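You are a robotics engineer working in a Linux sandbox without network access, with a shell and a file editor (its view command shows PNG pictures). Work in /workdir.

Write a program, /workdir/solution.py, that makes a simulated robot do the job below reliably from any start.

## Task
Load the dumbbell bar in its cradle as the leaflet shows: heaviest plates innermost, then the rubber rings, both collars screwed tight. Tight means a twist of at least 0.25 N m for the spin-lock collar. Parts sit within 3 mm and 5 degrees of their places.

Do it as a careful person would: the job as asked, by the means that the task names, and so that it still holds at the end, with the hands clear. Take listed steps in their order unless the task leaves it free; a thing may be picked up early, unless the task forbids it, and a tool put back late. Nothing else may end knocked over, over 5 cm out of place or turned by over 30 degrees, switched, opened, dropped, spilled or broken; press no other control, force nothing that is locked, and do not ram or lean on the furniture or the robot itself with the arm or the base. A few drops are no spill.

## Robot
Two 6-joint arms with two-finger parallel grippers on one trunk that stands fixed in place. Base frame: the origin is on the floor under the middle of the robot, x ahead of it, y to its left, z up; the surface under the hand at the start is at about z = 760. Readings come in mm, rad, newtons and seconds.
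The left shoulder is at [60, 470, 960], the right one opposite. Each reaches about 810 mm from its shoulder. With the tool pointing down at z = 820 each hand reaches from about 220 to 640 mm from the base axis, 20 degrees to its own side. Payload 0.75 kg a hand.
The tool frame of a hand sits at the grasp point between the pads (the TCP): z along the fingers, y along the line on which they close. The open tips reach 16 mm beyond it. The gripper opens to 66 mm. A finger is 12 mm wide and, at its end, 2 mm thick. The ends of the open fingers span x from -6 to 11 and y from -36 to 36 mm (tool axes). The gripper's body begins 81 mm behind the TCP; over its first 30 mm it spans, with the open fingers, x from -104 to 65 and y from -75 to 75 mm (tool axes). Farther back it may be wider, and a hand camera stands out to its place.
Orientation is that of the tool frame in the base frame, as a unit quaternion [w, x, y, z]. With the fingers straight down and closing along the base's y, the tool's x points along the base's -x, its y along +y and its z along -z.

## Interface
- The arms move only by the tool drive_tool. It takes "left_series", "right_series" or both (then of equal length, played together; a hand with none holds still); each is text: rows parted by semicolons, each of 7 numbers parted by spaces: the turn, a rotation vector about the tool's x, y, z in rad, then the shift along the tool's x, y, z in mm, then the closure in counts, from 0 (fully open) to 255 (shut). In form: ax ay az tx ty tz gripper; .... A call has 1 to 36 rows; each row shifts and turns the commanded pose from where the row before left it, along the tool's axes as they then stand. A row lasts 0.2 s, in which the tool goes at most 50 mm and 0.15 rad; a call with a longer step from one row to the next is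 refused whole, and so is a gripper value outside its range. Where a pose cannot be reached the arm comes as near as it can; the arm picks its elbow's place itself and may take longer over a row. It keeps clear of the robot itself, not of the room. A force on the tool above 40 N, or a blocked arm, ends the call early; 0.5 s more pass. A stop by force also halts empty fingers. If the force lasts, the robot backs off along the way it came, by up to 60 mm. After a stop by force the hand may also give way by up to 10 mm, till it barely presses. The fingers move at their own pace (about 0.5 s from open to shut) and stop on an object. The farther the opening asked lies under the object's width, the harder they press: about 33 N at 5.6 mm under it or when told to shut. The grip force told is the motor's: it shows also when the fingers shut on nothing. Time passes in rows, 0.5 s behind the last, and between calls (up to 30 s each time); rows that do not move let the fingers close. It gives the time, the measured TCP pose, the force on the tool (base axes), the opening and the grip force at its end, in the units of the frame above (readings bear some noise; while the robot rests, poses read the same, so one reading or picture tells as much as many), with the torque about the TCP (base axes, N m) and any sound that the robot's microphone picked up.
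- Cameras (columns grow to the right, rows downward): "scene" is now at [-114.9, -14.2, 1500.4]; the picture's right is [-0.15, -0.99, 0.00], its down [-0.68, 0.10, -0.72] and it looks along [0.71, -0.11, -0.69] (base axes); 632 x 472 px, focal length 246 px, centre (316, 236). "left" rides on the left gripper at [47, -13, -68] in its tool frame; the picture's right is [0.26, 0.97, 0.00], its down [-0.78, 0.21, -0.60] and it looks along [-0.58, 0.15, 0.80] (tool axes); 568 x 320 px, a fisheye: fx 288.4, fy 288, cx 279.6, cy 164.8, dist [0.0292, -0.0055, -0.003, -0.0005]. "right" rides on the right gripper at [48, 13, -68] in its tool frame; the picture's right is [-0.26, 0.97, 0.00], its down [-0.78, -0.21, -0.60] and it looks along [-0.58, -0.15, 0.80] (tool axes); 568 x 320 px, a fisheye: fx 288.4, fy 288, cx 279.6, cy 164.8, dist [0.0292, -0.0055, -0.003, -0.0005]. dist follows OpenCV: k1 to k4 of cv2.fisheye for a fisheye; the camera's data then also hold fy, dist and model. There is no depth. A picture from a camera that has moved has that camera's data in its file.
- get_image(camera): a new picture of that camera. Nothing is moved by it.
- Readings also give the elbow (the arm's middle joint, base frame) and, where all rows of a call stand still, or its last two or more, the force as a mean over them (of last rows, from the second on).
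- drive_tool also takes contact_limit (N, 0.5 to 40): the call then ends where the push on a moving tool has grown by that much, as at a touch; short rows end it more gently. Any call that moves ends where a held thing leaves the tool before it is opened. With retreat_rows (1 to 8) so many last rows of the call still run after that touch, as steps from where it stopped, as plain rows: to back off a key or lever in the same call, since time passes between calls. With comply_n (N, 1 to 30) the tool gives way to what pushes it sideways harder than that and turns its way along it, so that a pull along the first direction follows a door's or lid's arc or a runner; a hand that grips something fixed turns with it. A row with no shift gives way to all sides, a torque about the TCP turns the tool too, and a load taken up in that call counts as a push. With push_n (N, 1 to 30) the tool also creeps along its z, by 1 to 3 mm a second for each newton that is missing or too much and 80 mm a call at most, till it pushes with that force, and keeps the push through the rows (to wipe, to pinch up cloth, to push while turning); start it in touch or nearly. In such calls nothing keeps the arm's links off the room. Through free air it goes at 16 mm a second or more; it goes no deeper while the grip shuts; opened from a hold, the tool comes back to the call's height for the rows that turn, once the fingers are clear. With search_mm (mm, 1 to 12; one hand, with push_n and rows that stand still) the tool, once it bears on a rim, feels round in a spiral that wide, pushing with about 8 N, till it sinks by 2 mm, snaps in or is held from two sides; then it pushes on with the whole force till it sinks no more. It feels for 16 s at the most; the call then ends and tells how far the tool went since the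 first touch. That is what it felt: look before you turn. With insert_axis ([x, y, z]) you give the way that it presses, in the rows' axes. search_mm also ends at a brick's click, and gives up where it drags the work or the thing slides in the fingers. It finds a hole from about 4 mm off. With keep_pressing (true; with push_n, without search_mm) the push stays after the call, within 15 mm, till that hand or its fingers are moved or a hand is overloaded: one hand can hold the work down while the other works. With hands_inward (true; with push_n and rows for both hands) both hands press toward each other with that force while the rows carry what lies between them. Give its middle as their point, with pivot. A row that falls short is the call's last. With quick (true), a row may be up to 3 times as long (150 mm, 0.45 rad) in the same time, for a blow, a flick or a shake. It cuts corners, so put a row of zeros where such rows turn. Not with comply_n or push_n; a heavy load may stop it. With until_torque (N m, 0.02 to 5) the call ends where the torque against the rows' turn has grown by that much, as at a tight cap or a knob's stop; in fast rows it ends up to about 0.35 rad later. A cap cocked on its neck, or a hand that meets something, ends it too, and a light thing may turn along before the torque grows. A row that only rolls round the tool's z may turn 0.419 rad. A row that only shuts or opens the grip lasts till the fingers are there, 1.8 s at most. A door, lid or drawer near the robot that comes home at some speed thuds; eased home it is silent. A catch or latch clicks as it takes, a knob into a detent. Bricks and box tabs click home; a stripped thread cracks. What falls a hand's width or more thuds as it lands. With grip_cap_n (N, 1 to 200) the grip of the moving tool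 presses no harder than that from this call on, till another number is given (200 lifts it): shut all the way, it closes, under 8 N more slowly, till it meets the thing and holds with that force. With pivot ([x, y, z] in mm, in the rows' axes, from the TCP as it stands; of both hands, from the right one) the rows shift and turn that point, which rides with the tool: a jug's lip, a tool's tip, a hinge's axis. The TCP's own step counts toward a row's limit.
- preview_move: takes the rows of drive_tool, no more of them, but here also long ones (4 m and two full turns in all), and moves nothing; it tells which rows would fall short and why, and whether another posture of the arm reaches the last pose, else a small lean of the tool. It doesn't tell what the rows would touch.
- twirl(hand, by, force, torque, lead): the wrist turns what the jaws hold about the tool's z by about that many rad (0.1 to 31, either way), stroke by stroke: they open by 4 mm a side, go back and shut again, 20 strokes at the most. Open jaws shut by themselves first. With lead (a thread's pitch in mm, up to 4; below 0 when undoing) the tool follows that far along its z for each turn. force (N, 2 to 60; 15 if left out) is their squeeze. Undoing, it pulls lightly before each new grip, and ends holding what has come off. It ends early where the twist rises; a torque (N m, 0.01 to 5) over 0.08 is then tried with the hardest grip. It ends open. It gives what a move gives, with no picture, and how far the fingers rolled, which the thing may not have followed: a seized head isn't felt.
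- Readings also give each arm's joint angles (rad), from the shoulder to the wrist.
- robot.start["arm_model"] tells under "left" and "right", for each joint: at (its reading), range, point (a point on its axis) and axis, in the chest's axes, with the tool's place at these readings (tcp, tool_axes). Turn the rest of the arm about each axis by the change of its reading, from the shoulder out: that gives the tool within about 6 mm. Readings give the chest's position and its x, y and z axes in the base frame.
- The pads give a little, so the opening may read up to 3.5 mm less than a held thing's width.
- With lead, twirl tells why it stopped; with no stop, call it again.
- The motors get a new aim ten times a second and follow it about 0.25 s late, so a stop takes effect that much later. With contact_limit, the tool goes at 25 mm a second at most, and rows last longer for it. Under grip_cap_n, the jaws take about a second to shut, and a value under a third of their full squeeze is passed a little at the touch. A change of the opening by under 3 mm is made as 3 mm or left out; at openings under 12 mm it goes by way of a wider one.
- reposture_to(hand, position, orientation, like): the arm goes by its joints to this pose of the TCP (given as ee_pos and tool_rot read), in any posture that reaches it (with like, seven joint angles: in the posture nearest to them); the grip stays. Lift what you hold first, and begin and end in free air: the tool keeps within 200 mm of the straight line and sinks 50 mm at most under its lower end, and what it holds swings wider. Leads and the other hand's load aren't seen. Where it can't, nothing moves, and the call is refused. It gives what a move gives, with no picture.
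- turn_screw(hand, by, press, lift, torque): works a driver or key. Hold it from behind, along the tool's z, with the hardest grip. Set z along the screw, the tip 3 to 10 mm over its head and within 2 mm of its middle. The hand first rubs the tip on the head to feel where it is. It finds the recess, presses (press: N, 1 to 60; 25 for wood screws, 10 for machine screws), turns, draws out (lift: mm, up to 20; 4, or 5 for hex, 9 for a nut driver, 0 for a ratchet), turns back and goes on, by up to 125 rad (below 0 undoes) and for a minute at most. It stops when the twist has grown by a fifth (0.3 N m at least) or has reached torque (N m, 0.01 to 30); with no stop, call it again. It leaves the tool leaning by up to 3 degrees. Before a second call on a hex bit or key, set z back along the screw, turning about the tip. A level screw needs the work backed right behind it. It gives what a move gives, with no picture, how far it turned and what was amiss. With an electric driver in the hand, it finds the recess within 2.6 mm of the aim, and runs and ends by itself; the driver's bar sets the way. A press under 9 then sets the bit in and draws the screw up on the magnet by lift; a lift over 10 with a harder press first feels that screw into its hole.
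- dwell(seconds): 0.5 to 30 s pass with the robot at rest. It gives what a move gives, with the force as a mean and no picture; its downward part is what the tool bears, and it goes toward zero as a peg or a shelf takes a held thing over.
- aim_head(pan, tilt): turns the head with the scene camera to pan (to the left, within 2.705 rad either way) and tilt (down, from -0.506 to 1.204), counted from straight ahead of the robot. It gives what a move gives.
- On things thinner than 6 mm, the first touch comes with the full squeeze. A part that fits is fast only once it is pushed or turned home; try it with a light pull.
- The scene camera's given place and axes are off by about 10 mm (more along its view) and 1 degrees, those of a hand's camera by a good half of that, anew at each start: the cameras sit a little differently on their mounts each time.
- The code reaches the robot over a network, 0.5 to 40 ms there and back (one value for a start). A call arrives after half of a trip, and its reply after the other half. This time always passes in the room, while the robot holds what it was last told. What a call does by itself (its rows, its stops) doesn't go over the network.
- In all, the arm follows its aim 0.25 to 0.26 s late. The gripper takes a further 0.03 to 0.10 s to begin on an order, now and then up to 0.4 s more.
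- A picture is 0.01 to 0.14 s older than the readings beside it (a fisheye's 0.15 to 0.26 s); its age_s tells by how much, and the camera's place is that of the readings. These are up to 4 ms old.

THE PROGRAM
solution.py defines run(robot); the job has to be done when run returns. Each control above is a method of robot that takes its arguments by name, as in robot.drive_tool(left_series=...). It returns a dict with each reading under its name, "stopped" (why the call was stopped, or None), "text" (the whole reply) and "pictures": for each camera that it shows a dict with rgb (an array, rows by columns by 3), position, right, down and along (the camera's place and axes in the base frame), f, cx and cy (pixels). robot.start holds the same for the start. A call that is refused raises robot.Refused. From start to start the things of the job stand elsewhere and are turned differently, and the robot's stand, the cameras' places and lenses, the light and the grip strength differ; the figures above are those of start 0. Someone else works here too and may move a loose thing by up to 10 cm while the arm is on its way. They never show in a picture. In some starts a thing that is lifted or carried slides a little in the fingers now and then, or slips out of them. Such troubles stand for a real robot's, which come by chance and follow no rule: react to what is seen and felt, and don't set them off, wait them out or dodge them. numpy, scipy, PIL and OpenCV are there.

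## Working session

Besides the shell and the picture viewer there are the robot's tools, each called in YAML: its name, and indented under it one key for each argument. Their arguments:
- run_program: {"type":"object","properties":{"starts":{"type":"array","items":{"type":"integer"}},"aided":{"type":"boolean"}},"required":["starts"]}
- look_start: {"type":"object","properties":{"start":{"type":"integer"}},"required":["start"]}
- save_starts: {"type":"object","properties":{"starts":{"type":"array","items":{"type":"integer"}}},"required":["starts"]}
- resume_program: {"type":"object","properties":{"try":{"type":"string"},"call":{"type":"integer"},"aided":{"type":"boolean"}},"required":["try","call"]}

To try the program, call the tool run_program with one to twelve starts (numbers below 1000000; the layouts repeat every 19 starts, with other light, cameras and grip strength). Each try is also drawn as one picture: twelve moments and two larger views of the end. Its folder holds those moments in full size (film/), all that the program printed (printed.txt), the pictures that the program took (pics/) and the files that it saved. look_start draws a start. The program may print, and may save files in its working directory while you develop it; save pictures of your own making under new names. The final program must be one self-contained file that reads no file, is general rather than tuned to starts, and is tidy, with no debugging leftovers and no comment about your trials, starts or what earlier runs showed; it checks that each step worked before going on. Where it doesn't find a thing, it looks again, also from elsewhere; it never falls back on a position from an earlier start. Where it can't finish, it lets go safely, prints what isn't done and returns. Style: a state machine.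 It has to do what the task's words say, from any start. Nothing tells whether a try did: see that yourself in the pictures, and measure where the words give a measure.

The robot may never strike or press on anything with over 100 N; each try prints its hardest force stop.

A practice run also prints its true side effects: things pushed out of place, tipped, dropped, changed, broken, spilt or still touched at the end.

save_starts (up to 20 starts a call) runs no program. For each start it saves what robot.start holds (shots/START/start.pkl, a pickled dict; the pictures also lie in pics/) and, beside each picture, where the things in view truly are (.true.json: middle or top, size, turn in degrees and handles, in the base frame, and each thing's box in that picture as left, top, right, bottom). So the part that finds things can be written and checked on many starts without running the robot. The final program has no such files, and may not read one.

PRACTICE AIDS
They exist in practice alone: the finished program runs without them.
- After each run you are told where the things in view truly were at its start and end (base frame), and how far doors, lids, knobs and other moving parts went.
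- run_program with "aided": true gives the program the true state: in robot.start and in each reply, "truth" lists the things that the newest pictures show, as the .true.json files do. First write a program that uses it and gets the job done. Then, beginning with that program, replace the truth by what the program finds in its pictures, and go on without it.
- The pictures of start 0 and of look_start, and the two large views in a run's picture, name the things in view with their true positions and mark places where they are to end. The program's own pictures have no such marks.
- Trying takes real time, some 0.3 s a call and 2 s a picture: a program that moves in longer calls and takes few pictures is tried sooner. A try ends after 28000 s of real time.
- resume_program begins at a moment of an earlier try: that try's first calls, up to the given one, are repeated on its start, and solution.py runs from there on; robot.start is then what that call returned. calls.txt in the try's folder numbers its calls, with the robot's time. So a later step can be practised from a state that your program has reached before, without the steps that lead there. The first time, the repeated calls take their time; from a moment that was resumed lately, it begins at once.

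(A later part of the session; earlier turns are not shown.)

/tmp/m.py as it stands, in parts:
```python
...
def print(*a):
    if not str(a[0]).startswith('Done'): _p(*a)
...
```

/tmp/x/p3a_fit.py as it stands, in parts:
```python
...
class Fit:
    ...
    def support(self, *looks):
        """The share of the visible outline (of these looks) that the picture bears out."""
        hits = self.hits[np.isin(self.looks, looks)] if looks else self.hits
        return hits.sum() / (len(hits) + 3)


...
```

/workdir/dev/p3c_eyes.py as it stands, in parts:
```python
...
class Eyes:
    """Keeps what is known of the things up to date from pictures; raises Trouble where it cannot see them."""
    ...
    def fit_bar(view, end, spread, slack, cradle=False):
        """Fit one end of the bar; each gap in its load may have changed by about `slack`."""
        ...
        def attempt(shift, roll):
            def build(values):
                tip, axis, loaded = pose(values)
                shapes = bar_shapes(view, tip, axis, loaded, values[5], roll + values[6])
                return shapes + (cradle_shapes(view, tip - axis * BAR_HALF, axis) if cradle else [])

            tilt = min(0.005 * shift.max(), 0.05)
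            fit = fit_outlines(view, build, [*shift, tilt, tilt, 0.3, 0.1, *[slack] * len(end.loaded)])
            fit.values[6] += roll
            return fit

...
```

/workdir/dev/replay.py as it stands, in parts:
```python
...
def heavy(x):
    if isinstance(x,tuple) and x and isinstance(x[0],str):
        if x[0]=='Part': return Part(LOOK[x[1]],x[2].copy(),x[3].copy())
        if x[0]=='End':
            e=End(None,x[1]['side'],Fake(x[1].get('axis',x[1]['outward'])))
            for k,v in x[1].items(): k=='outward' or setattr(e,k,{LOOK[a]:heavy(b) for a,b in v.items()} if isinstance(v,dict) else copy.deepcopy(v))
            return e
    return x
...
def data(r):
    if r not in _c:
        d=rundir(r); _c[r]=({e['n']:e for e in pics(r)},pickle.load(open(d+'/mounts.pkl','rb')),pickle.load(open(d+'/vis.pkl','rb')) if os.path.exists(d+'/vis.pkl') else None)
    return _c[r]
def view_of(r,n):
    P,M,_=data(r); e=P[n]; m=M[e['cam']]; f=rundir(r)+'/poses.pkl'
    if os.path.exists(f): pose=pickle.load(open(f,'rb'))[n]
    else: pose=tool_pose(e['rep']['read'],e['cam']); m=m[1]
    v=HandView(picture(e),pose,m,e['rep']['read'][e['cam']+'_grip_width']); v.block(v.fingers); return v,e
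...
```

```bash
cd /workdir/dev; export OMP_NUM_THREADS=1 OPENBLAS_NUM_THREADS=1; sed -i 's/tilt = min(0.005 \* shift.max(), 0.05)/tilt = min(0.005 * shift.max(), 0.1)/' p3c_eyes.py; cat > r8.py <<'E'
# first sightings with other spreads
from replay import *
import glob
np.set_printoptions(precision=0)
for d in sorted(glob.glob('../runs/03[01]_*')+glob.glob('../runs/028_*')):
    r=os.path.basename(d)
    for side in (1,-1):
        recs=[x for x in data(r)[2] if x['name']=='fit_bar' and x['args'][1][1]['side']==side]
        if not recs: continue
        rec=recs[0]; v,e=view_of(r,rec['n']); s=f"{r} {side} was {rec['out'][2]:.2f} {rec['out'][1][:3]}"
        for sp in ((20,22,15),):
            a=[heavy(x) for x in rec['args']]; a[1].arm=type('A',(),dict(name='x')); t=time.time()
            try: f=Eyes.fit_bar(v,a[1],np.array(sp,float),3.0,True); s+=f' | {f.support():.2f} {f.values[:3]} {f.values[3:5]*57} {time.time()-t:.1f}s'
            except Trouble: s+=' | FAIL'
        print(s)
E
python3 r8.py
```

```text
028_start0 1 was 0.77 [-34.  16.  -6.] | 0.74 [-35.  19.  -4.] [2. 1.] 2.3s
028_start0 -1 was 0.74 [-31.  18.  -9.] | 0.73 [-31.  16.  -8.] [-1.  1.] 3.5s
028_start1 1 was 0.70 [-13. -15.  -2.] | 0.71 [-14. -17.  -3.] [-1.  0.] 3.2s
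028_start1 -1 was 0.79 [-17. -17.  -3.] | 0.77 [-17. -16.  -3.] [0. 1.] 3.8s
028_start11 1 was 0.76 [-7. -9. -1.] | 0.86 [-8. -4. -4.] [-2.  1.] 2.9s
028_start11 -1 was 0.76 [-4.  1. -9.] | 0.74 [-3.  2. -9.] [1. 1.] 1.9s
028_start13 1 was 0.66 [-6. 19.  5.] | 0.65 [-6. 18.  4.] [ 1. -2.] 2.6s
028_start13 -1 was 0.72 [-1. 23. -2.] | 0.72 [ 0. 23. -2.] [ 0. -1.] 3.6s
028_start14 1 was 0.80 [  8. -16.   2.] | 0.81 [  7. -17.   2.] [-3. -3.] 3.8s
028_start14 -1 was 0.75 [  3. -14.  -3.] | 0.74 [  3. -13.  -3.] [-4.  1.] 3.8s
028_start17 1 was 0.66 [-14.  -1.   6.] | 0.67 [-15.  -1.   7.] [ 2. -3.] 3.8s
028_start17 -1 was 0.61 [-12.  -7. -18.] | 0.62 [-14.  -6. -18.] [4. 2.] 7.8s
028_start2 1 was 0.82 [-8.  9. -3.] | 0.80 [-7.  8. -2.] [1. 1.] 3.6s
028_start2 -1 was 0.69 [-7.  8. -7.] | 0.71 [-7.  9. -6.] [3. 1.] 2.0s
028_start3 1 was 0.84 [-14.  27.  -4.] | 0.85 [-12.  26.  -4.] [0. 2.] 2.2s
028_start3 -1 was 0.76 [-3. 26. -6.] | 0.76 [-4. 26. -7.] [-1.  0.] 2.0s
028_start4 1 was 0.62 [ -7. -13.  -4.] | 0.58 [ -9. -24. -20.] [ 1. -2.] 5.3s
028_start4 -1 was 0.66 [-5. -8.  4.] | 0.66 [-5. -7.  4.] [-0. -3.] 2.7s
028_start5 1 was 0.81 [13.  4. -0.] | 0.79 [11.  4.  0.] [-0. -1.] 2.7s
028_start5 -1 was 0.59 [  5.  10. -15.] | 0.60 [  6.  11. -15.] [ 0. -1.] 7.8s
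028_start6 1 was 0.73 [-2. 16. -9.] | 0.75 [-2. 17. -9.] [3. 6.] 3.4s
028_start6 -1 was 0.72 [ 3. 13.  5.] | 0.70 [ 3. 13.  4.] [-0. -4.] 3.8s
028_start7 1 was 0.84 [-11. -18.  -0.] | 0.85 [-10. -17.  -1.] [ 4. -1.] 3.0s
028_start7 -1 was 0.67 [ -5. -14.   2.] | 0.71 [ -6. -12.   0.] [-2. -2.] 2.0s
030_start10 1 was 0.76 [-14. -24.   3.] | 0.77 [-14. -23.   2.] [-1. -3.] 2.2s
030_start10 -1 was 0.75 [ -6. -21. -10.] | 0.76 [ -7. -22.  -9.] [3. 3.] 2.7s
030_start12 1 was 0.83 [ 5.  8. -2.] | 0.81 [ 5.  9. -2.] [-1.  0.] 1.8s
030_start12 -1 was 0.65 [ 20.  24. -16.] | 0.65 [ 20.  23. -17.] [2. 3.] 2.7s
030_start14 1 was 0.79 [ 16. -17.   1.] | 0.80 [ 15. -18.   2.] [-1. -2.] 2.9s
030_start14 -1 was 0.74 [  1. -14.  -4.] | 0.75 [  1. -14.  -3.] [-2.  1.] 3.1s
030_start15 1 was 0.71 [-10.  -3.   1.] | 0.72 [-11.  -3.   1.] [-3.  0.] 1.8s
030_start15 -1 was 0.71 [ 1. -1. -7.] | 0.74 [-0. -3. -6.] [1. 0.] 2.2s
030_start16 1 was 0.62 [12.  7. -9.] | 0.59 [13.  7. -8.] [2. 7.] 8.2s
030_start16 -1 was 0.72 [ 4.  4. -0.] | 0.72 [ 3.  4. -1.] [ 1. -1.] 3.7s
030_start18 1 was 0.85 [ -7. -12.  -2.] | 0.85 [ -8. -11.  -3.] [ 2. -0.] 2.0s
030_start18 -1 was 0.79 [ -7. -15.  -6.] | 0.79 [ -7. -16.  -6.] [-2.  2.] 3.6s
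030_start2 1 was 0.80 [-8.  9. -2.] | 0.80 [-7.  9. -1.] [1. 1.] 3.6s
030_start2 -1 was 0.73 [-6.  8. -7.] | 0.71 [-7.  9. -6.] [2. 1.] 1.9s
030_start6 1 was 0.74 [-3. 15. -9.] | 0.72 [-2. 17. -8.] [3. 5.] 3.6s
030_start6 -1 was 0.71 [ 2. 14.  4.] | 0.68 [ 2. 14.  4.] [ 0. -3.] 4.2s
030_start8 1 was 0.80 [10.  8. -8.] | 0.80 [10.  7. -7.] [2. 3.] 2.8s
030_start8 -1 was 0.76 [11.  3. -3.] | 0.76 [10.  4. -3.] [3. 0.] 3.5s
030_start9 1 was 0.76 [-18.  -8.   6.] | 0.78 [-18.  -3.   2.] [ 1. -3.] 2.9s
030_start9 -1 was 0.57 [-17.  11.   9.] | 0.55 [-19.  21.  -5.] [ 3. -5.] 7.3s
031_start12 1 was 0.83 [ 5. 10. -2.] | 0.83 [ 5.  9. -2.] [-1.  0.] 2.2s
031_start12 -1 was 0.62 [ 18.  21. -16.] | 0.64 [ 18.  22. -17.] [2. 3.] 2.4s
031_start15 1 was 0.71 [-12.  -2.   2.] | 0.72 [-12.  -2.   2.] [-4.  1.] 1.8s
031_start15 -1 was 0.73 [ 3. -3. -8.] | 0.72 [ 3. -1. -9.] [-0.  1.] 3.0s
031_start16 1 was 0.61 [12.  7. -8.] | 0.61 [11.  7. -8.] [2. 7.] 7.9s
031_start16 -1 was 0.77 [ 7.  5. -3.] | 0.75 [ 5.  3. -0.] [ 1. -1.] 3.2s
031_start6 1 was 0.71 [-3. 17. -7.] | 0.72 [-3. 17. -7.] [3. 6.] 2.7s
031_start6 -1 was 0.71 [ 2. 13.  6.] | 0.72 [ 2. 13.  6.] [-0. -3.] 3.0s
```

```bash
cd /workdir; ls; ls dev; wc -l dev/p*.py; cat dev/mk.sh
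```

```text
__pycache__
dev
layouts.txt
pics
runs
shots
solution.py
start0
view
bt.py
cal1.py
cal2.py
cal3.py
cr.py
data.py
ev.py
ex1.py
ex2.py
ex3.py
ex4.py
ex5.py
ex6.py
ex7.py
ex8.py
fing.pkl
hist.py
jl.py
jolt.py
k1.py
kc.pkl
kc.py
kc2.py
kc3.py
kc4.py
kc5.py
lag.py
ld.py
lg.py
mk.sh
mock.py
mock2.py
mv.py
old
old3
old5
old6
old7
old8
out.txt
p0_head.py
p1_motion.py
p2_things.py
p3a_fit.py
p3b_looks.py
p3c_eyes.py
p4_job.py
po.py
r1.py
r2.py
r3.py
r4.py
r5.py
r6.py
r7.py
r8.py
replay.py
sheet.py
sl.py
spin.py
t3_truth.py
tl.py
tr.sh
vz.py
x1.py
x10.py
x11.py
x12.py
x13.py
x14.py
x15.py
x16.py
x17.py
x18.py
x2.py
x3.py
x4.py
x5.py
x6.py
x7.py
x8.py
x9.py
zz_dev.py
   71 dev/p0_head.py
  256 dev/p1_motion.py
  143 dev/p2_things.py
  246 dev/p3a_fit.py
  113 dev/p3b_looks.py
  169 dev/p3c_eyes.py
  445 dev/p4_job.py
   20 dev/po.py
 1463 total
#!/bin/bash
# mk.sh dev|final [RESUME tuple] [extra.py]
cd /workdir/dev
cat p0_head.py p1_motion.py p2_things.py p3a_fit.py p3b_looks.py p3c_eyes.py p4_job.py | grep -v "DEBUG" > ../solution.py
[ "$1" = dev ] && cat zz_dev.py $3 >> ../solution.py
[ -n "$2" ] && echo "RESUME = $2" >> ../solution.py
python3 -m py_compile ../solution.py; python3 -m pyflakes ../solution.py 2>/dev/null | head
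```

```bash
cd /workdir/dev; cat p0_head.py p1_motion.py
```

```text
"""Load a spin-lock dumbbell bar: plates by weight, rubber rings, then both collars screwed tight.

Lengths are in mm, angles in rad unless a name says degrees, forces in N.
"""
from contextlib import suppress
from dataclasses import dataclass, field

import cv2
import numpy as np
from scipy.linalg import block_diag
from scipy.ndimage import correlate1d, gaussian_filter1d, maximum_filter1d
from scipy.spatial.transform import Rotation

UP = np.array([0.0, 0.0, 1.0])
LEFT = np.array([0.0, 1.0, 0.0])
ORIGIN = np.zeros(3)


class Trouble(Exception):
    """A step did not work out."""


class OutOfReach(Trouble):
    """A move was not begun, as the arm cannot make it."""


# ---------------------------------------------------------------- geometry

def norm(v):
    return float(np.linalg.norm(v))


def unit(v):
    return np.asarray(v, float) / norm(v)


def across(v, axis):
    """The part of v that is square to a unit axis."""
    return v - axis * (v @ axis)


def rotation(vector):
    return cv2.Rodrigues(np.asarray(vector, float))[0]


def rotation_vector(matrix):
    return Rotation.from_matrix(matrix).as_rotvec()


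def turn_onto(a, b):
    """The smallest rotation that takes direction a onto direction b."""
    axis = np.cross(a, b)
    return rotation(axis * np.arctan2(norm(axis), a @ b) / max(norm(axis), 1e-12))


def side_grip(axis, pitch_degrees):
    """Tool axes with the jaws closing along `axis` and the fingers pitched forward from straight down."""
    pitch = np.radians(pitch_degrees)
    ahead = unit(np.cross(axis, UP))
    z = ahead * np.sin(pitch) + np.cross(axis, ahead) * np.cos(pitch)
    return np.column_stack([np.cross(axis, z), axis, z])


def fork_grip(outward, lean_degrees):
    """Tool axes with the jaws closing across the bar, leaning in from its end, camera outermost."""
    lean = np.radians(lean_degrees)
    up = unit(across(UP, outward))
    z = -outward * np.sin(lean) - up * np.cos(lean)
    x = outward * np.cos(lean) - up * np.sin(lean)
    return np.column_stack([x, np.cross(z, x), z])


# ---------------------------------------------------------------- arms

class Chain:
    """Kinematics of one arm, from the model that the robot gives."""

    def __init__(self, model, chest):
        self.live = [i for i, axis in enumerate(model["axis"]) if norm(axis) > 0.5]
        self.zero = np.array(model["at"])[self.live]
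        self.range = np.array(model["range"])[self.live]
        self.points = np.array(model["point"])[self.live] + chest
        self.axes = np.array([unit(model["axis"][i]) for i in self.live])
        self.tcp = np.array(model["tcp"]) + chest
        self.tool = Rotation.from_matrix(np.array(model["tool_axes"]).T).as_matrix()

    def forward(self, q, spot=ORIGIN):
        """Place of a point that rides with the tool, the tool's axes, and the Jacobian there."""
        turn, shift, axes, points = np.eye(3), ORIGIN, [], []
        for axis, point, angle in zip(self.axes, self.points, q - self.zero):
            axes.append(turn @ axis)
            points.append(turn @ point + shift)
            turn = turn @ rotation(axis * angle)
            shift = points[-1] - turn @ point
        tool = turn @ self.tool
        place = turn @ self.tcp + shift + tool @ spot
        axes = np.array(axes)
        return place, tool, np.vstack([np.cross(axes, place - np.array(points)).T, axes.T])

    def inverse(self, place, tool, q, spot=ORIGIN, shoulder=None):
        """Joints near q for that pose, or None.

        Given a least shoulder angle, the tool gives way (mainly about its y) to keep that and a bent elbow.
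        """
        q, (low, high), weights, damping, allowed = np.array(q, float), self.range.T.copy(), np.eye(6), 1e-5, 0.005
        weights[:3] /= 200
        if shoulder is not None:
            low[1:3], weights[3:, 3:] = (shoulder, min(q[2], 0.18)), np.diag([0.1, 0.015, 0.1]) @ tool.T
            damping, allowed = 3e-4, 0.02
        for _ in range(80):
            at, axes, jacobian = self.forward(q, spot)
            error = weights @ np.r_[place - at, rotation_vector(tool @ axes.T)]
            jacobian, stiffness = weights @ jacobian, (damping + 0.1 * error @ error) * np.eye(6)
            step = np.linalg.solve(jacobian.T @ jacobian + stiffness, jacobian.T @ error)
            jacobian[:, (q <= low) & (step < 0)] = 0
            step = np.linalg.solve(jacobian.T @ jacobian + stiffness, jacobian.T @ error)
            if np.abs(step).max() < 2e-5:
                break
            q = np.clip(q + step * min(1, 0.3 / np.abs(step).max()), low, high)
        return q if norm(error) < allowed else None


class Arm:
    """One arm. Its joints are soft and stick, so each is aimed past its goal by what it will lag."""

    STIFFNESS = np.array([60.0, 200.0, 230.0, 50.0, 100.0, 9.5])     # N m / rad
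    FRICTION = np.array([2.0, 13.0, 8.0, 3.0, 3.0, 5.0]) / 1000      # lag that friction causes
    OWN_WEIGHT = 16.9                                                # N, as if all of it hung at the wrist
    WRIST = np.array([0.0, 0.0, -200.0])                             # in the tool frame
    LIFT_LIMIT = 12.2                                                # N m that the shoulder can raise

    def __init__(self, cell, name):
        self.cell, self.name = cell, name
        model, chest = cell.reply["arm_model"][name], np.array(cell.reply["chest position"])
        self.nominal = Chain(model, chest)      # as the robot reckons
        self.chain = Chain(model, chest)        # as corrected by sight
        self.aim = self.q
        self.bias, self.friction, self.way = np.zeros(6), self.FRICTION.copy(), np.zeros(6)
        self.spread = np.array([np.diag([0.01, 0.3 * lag]) ** 2 for lag in self.FRICTION])
        self.closure = 0
        self.weight, self.spot = 0.0, ORIGIN

    def reading(self, key):
        return self.cell.reply[f"{self.name}_{key}"]

    @property
    def q(self):
        """Joint angles, refined by the more finely given place of the tool."""
        q = np.array(self.reading("joint angles"))[self.chain.live]
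        place, _, jacobian = self.nominal.forward(q)
        linear = jacobian[:3]
        return q + linear.T @ np.linalg.solve(linear @ linear.T + 4e3 * np.eye(3), self.reading("ee_pos") - place)

    @property
    def width(self):
        return self.reading("grip_width")

    def pose(self, spot=ORIGIN):
        return self.chain.forward(self.q, spot)[:2]

    def flex(self, q, force, spot):
        """How far the aim has to lead the joints for the tool to exert that force."""
        return self.chain.forward(q, spot)[2][:3].T @ force / 1000 / self.STIFFNESS

    def lead(self, q, way):
        return self.bias + self.flex(q, self.weight * UP, self.spot) + self.friction * way

    def send(self, aims, rest=1, **options):
        """Play a list of joint aims as rows."""
        rows, (place, tool, _) = [], self.nominal.forward(self.aim)
        for aim in aims:
            end, end_tool, _ = self.nominal.forward(aim)
            count = int(max(norm(end - place) / 40, np.abs(aim - self.aim).max() / 0.2,
                            norm(rotation_vector(tool.T @ end_tool)) / 0.13)) + 1
            for q in np.linspace(self.aim, aim, count + 1)[1:]:
                end, end_tool, _ = self.nominal.forward(q)
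                rows.append(np.r_[rotation_vector(tool.T @ end_tool), tool.T @ (end - place)])
                place, tool = end, end_tool
            self.aim = aim
        rows += [np.zeros(6)] * rest
        lines = [" ".join(f"{v:.6f}" for v in row) + f" {self.closure}" for row in rows]
        for first in range(0, len(lines), 36):
            series = {f"{self.name}_series": "; ".join(lines[first:first + 36])}
            reply = self.cell.call("drive_tool", **series, **options)
            if reply["stopped"] or "commanded pose is now" in reply["text"] or "out of reach" in reply["text"]:
                self.aim, self.way = self.q, np.zeros(6)
                raise Trouble(f"the {self.name} arm was stopped: {reply['stopped'] or 'out of reach'}")

    def shoulder_load(self, q):
        loads = ((self.OWN_WEIGHT, self.WRIST), (self.weight, self.spot))
        return -sum(weight * self.chain.forward(q, spot)[2][2, 1] for weight, spot in loads) / 1000

    def strain(self, place, tool, spot=ORIGIN):
        """By how much a pose straightens the elbow or the wrist, or rolls the forearm, beyond what is easy."""
        q = self.chain.inverse(place, tool, self.chain.zero, spot)
        return np.inf if q is None else max(0.7 - q[2], 0.5 - q[4], abs(q[3]) - 1.3, 0.0)

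    def solve(self, place, tool, q, spot=ORIGIN):
        """Joints for a pose. A shoulder that bears more than it can raise is only let down."""
        laden = self.shoulder_load(q) > self.LIFT_LIMIT
        goal = None if laden else self.chain.inverse(place, tool, q, spot)
        if goal is None or goal[2] < 0.18:
            goal = self.chain.inverse(place, tool, q, spot, shoulder=q[1] if laden else self.chain.range[1, 0])
        if goal is None:
            raise OutOfReach(f"the {self.name} arm cannot reach {np.round(place)}")
        return goal

    def follow(self, path):
        """Move through joint goals in free air, and learn the joints' lag from where they come to rest."""
        start = last = self.q
        aims = []
        for q in path:
            self.way = np.where(np.abs(q - last) > 7e-4, np.sign(q - last), self.way)
            aims.append(q + self.lead(q, self.way))
            last = q
        self.send(aims)
        now = self.q
        surprise = self.aim - now - self.lead(now, self.way)
        for joint in np.flatnonzero((np.abs(now - start) > 1e-3) | (np.abs(last - start) > 1e-3)):
            spread, blend = self.spread[joint], np.array([1.0, self.way[joint]])
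            spread += np.diag([2e-3 + 0.01 * min(np.abs(last - start).max(), 0.6), 6e-4]) ** 2
            gain = spread @ blend / (blend @ spread @ blend + 2.5e-3 ** 2)
            spread -= np.outer(gain, blend @ spread)
            self.bias[joint] += gain[0] * surprise[joint]
            self.friction[joint] = max(self.friction[joint] + gain[1] * surprise[joint], 1e-3)

    def move(self, place, tool=None, spot=ORIGIN, pace=30.0, within=None):
        """Take a point that rides with the tool straight to a place; `within` asks for that accuracy."""
        q = self.q
        start, axes, _ = self.chain.forward(q, spot)
        tool = axes if tool is None else tool
        twist = rotation_vector(tool @ axes.T)
        count = int(max(norm(place - start) / pace, norm(twist) / 0.11)) + 1
        path = []
        for share in np.linspace(0, 1, count + 1)[1:]:
            now = self.chain.forward(q)[1]
            turn = rotation_vector(rotation(share * twist) @ axes @ now.T)
            turn *= 0.3 / max(norm(turn), 0.3)      # a tool that has given way comes back by degrees
            q = self.solve(start + share * (place - start), rotation(turn) @ now, q, spot)
            path.append(q)
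        self.follow(path)
        for _ in range(4 if within else 0):
            if norm(self.pose(spot)[0] - place) < within:
                break
            self.follow([self.solve(place, tool, self.q, spot)])

    def shift(self, step, **options):
        self.move(self.pose()[0] + step, **options)

    def press(self, place, tool, spot, force):
        """Aim at a pose that lies at or near a touch, and add a force there."""
        q = self.solve(place, tool, self.q, spot)
        onward = np.linalg.lstsq(self.chain.forward(q, spot)[2], np.r_[unit(force), ORIGIN], rcond=None)[0]
        self.way = np.clip((q - self.q + 2 * onward) / 1.5e-3, -1, 1)
        self.send([q + self.lead(q, self.way) + self.flex(q, force, spot)], rest=0)

    def roll(self, q, angle, force):
        """Roll the tool about its z from the joints q while pushing; gives the twist that it then exerts."""
        _, tool, jacobian = self.chain.forward(q)
        self.way = np.r_[np.zeros(5), np.sign(jacobian[3:, 5] @ tool[:, 2])]
        self.send([q + self.way * angle + self.lead(q, self.way) + self.flex(q, force, ORIGIN)], rest=0)
        return -tool[:, 2] @ self.reading("moment")

    def relax(self):
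        """Aim where the arm is, so that it presses on nothing."""
        q = self.q
        self.way = np.zeros(6)
        self.send([q + self.lead(q, self.way)])

    def jaws(self, opening, wait=True):
        self.closure = int(np.clip(round((66 - opening) / 0.259), 0, 255))
        if wait:
            self.send([], rest=4)

    def anchor(self):
        """Make the robot's commanded pose and the aim kept here the same."""
        self.aim = self.q
        place, tool, _ = self.nominal.forward(self.aim)
        self.cell.call("reposture_to", hand=self.name, position=place.tolist(),
                       orientation=np.roll(Rotation.from_matrix(tool).as_quat(), 1).tolist())



class Alignment:
    """Learns how far an arm's joints are misread, from how the bar's tip seems to move with the arm's posture.

    It is a Kalman filter over the six joint errors, the tip's place and the bar's heading.
    """

    NOISE = np.diag([2.5, 2.5, 2.5, 0.015, 0.015]) ** 2       # of a sighting's place, slope and heading
    DRIFT = np.diag([0.5, 0.5, 0.05, 0.002]) ** 2             # of the bar's place and heading between sightings

    def __init__(self, arm):
        self.arm, self.tip, self.outward = arm, None, None
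        self.spread = np.diag(np.r_[np.radians([1.0, 0.5, 0.7, 2.5, 1.3, 2.0]), np.zeros(4)]) ** 2

    def restart(self, tip, outward):
        """Forget where the bar was, for a rough new place."""
        self.tip, self.outward = tip, outward
        self.spread = block_diag(self.spread[:6, :6], np.diag([15.0, 15.0, 2.0, 0.02]) ** 2)

    def model(self, point):
        """How a sighting at that point differs from the bar per unit of each error."""
        tcp, tool = self.arm.pose()
        jacobian = self.arm.chain.forward(self.arm.q, tool.T @ (point - tcp))[2]
        turning = np.cross(self.outward, [UP, np.cross(UP, self.outward)]) @ jacobian[3:]
        return np.hstack([np.vstack([jacobian[:3], turning]), -np.eye(5)[:, [0, 1, 2, 4]]])

    def doubt(self):
        """How far off the tip may seem in the arm's present posture."""
        model = self.model(self.tip)[:3]
        return np.sqrt(np.diag(model @ self.spread @ model.T))

    def sight(self, tip, axis):
        """Take in a sighting and correct the arm's model; gives the sighted tip by the corrected model."""
        (tcp, tool), model, noise = self.arm.pose(), self.model(tip), self.NOISE
        surprise = np.r_[self.tip - tip, -axis @ UP, -axis @ np.cross(UP, self.outward)]
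        self.spread[6:, 6:] += self.DRIFT
        if surprise @ np.linalg.solve(model @ self.spread @ model.T + noise, surprise) > 22:
            self.spread[6:, 6:] += np.diag(surprise[[0, 1, 2, 4]] * [1, 1, 0, 1]) ** 2      # the bar may have moved
            noise = 4 * noise
        gain = self.spread @ model.T @ np.linalg.inv(model @ self.spread @ model.T + noise)
        self.spread -= gain @ model @ self.spread
        step = gain @ surprise
        self.arm.chain.zero = self.arm.chain.zero - step[:6]
        self.tip, self.outward = self.tip + step[6:9], rotation(UP * step[9]) @ self.outward
        return self.arm.pose(tool.T @ (tip - tcp))[0]
```

```bash
cd /workdir/dev; cat p2_things.py
```

```text
# ---------------------------------------------------------------- the things of the job

BAR_HALF = 148.0          # from the bar's middle to either tip
BAR_RADIUS = 12.5
HOLE = 13.5               # radius of the hole in a plate or ring
FLANGE = 75.0             # from the bar's middle to the face that the first plate rests on
THREAD_START = 140.0      # where a collar's middle stops sliding and has to be turned
THREAD_PITCH = 2.0
TABLE = 760.0
BAR_HEIGHT = TABLE + 90.0
HOLDER_FLOOR = TABLE + 9.0


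@dataclass(frozen=True)
class Kind:
    name: str
    look: str
    radius: float
    thickness: float
    mass: float           # kg
    spot: tuple           # where its middle sits in the tool frame when it is held
    home: float           # its middle's distance from the bar's middle when loaded
    short: float          # how far from home the fingers have to let go of it
    play: float           # how far from home it is left; the collar closes the stack up
    support: float = 0.5  # how much of its outline a picture has to bear out


RED = Kind("1 kg plate", "red", 64.0, 10.0, 1.0, (18, 0, 40), 80.0, 2.0, 0.8)
BLUE = Kind("0.75 kg plate", "blue", 56.5, 10.0, 0.75, (16, 0, 35), 90.0, 27.0, 4.0)
YELLOW = Kind("0.5 kg plate", "yellow", 46.5, 10.0, 0.5, (10, 0, 33), 100.0, 24.0, 4.5)
GREEN = Kind("0.25 kg plate", "green", 34.0, 10.0, 0.25, (4, 0, 33), 110.0, 20.0, 5.0)
RING = Kind("rubber ring", "black", 24.5, 5.0, 0.01, (3, 0, 33), 117.5, 16.0, 5.5, 0.6)
COLLAR = Kind("collar", "chrome", 27.5, 20.0, 0.15, (-3.5, 0, 3.5), 130.0, 8.0, 0.0, 0.38)
PLATES = (RED, BLUE, YELLOW, GREEN)
ORDER = (*PLATES, RING, COLLAR)


@dataclass
class Part:
    """A loose part as last seen; its normal points away from the bar's middle."""
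    kind: Kind
    centre: np.ndarray
    normal: np.ndarray

    def well_held(self):
        """Whether a part given in the tool frame is held surely and with its hole free."""
        x, _, z = self.centre
        fingertips = np.hypot(max(abs(x - 3) - 5, 0), z - 16)
        return (norm(self.centre - self.kind.spot) < 10
                and (self.kind is COLLAR or HOLE - 1.5 < fingertips < self.kind.radius - 3))


@dataclass
class End:
    """One end of the bar with the arm that serves it."""
    arm: Arm
    side: int
    alignment: Alignment
    tip: np.ndarray = None                          # as last seen
    row: np.ndarray = None                          # the direction of the holder's row of slots
    foot: np.ndarray = None                         # where the part last lifted stood on the holder's floor
    roll: float = 0.0                               # how far its collar is turned
    waiting: dict = field(default_factory=dict)     # kind -> Part still in the holder
    loaded: dict = field(default_factory=dict)      # kind -> its middle's distance from the bar's middle

    @property
    def outward(self):
        return self.alignment.outward

    @property
    def outermost(self):
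        return next(reversed(self.loaded), None)

    @property
    def slack(self):
        """How far the outermost part is from home."""
        return self.loaded[self.outermost] - self.outermost.home if self.loaded else 0.0

    @property
    def loose_weight(self):
        """The weight of the parts that have yet to slide."""
        return sum(kind.mass * 9.81 for kind, distance in self.loaded.items() if distance > kind.home + kind.play + 1)

    def point(self, distance):
        """The point on the bar's axis at that distance from its middle."""
        return self.tip + self.outward * (distance - BAR_HALF)

    def distance(self, point):
        return BAR_HALF + (point - self.tip) @ self.outward

    def close_up(self):
        """Where the outermost part has been pushed against others, these have gone along."""
        limit = np.inf
        for kind in reversed(self.loaded):
            self.loaded[kind] = max(min(self.loaded[kind], limit - kind.thickness / 2), kind.home)
            limit = self.loaded[kind] - kind.thickness / 2

    def bears(self, point):
        """Whether a thing seen about there is part of the bar's load."""
        return self.distance(point) < BAR_HALF + 10 and norm(across(point - self.tip, self.outward)[:2]) < 70

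    def note_row(self, plates):
        """Note plates seen in the holder; the parts not yet seen are presumed in the gaps between them."""
        if not plates:
            return
        feet = sorted((across(plate.centre, UP) for plate in plates), key=self.distance)
        if self.row is None or len(feet) > 2:
            self.row = unit(feet[-1] - feet[0]) if norm(feet[-1] - feet[0]) > 120 else self.outward
        gaps = [(a + b) / 2 for a, b in zip(feet, feet[1:]) if norm(b - a) > 70] or feet
        for kind in ORDER:
            foot = gaps[-1 if kind is COLLAR else 0]
            self.waiting.setdefault(kind, Part(kind, foot + UP * (HOLDER_FLOOR + kind.radius), self.row))
        self.waiting.update({plate.kind: Part(plate.kind, plate.centre, self.row) for plate in plates})

    def note_found(self, found):
        """Note a part found by the hand's camera; where a plate was off, so are the others in its holder."""
        shift = across(found.centre - self.waiting[found.kind].centre, UP) * (found.kind in PLATES)
        self.waiting = {kind: Part(kind, part.centre + shift, part.normal) for kind, part in self.waiting.items()}
        self.waiting[found.kind] = found

    def like_last(self, part):
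        """A part seen from afar, put in line with the one last lifted unless it clearly is not."""
        aside = ORIGIN if self.foot is None else across(part.centre - UP * part.kind.radius - self.foot, self.row)
        return Part(part.kind, part.centre - aside * (norm(aside) < 14), part.normal)


class Cell:
    """The robot, with its newest readings."""

    def __init__(self, robot):
        self.robot, self.reply = robot, robot.start

    def call(self, control, **arguments):
        try:
            self.reply = getattr(self.robot, control)(**arguments)
        except self.robot.Refused as refusal:
            raise Trouble(f"{control} was refused: {refusal}") from refusal
        return self.reply

    def picture(self, camera):
        return self.robot.get_image(camera=camera)["pictures"][camera]
```

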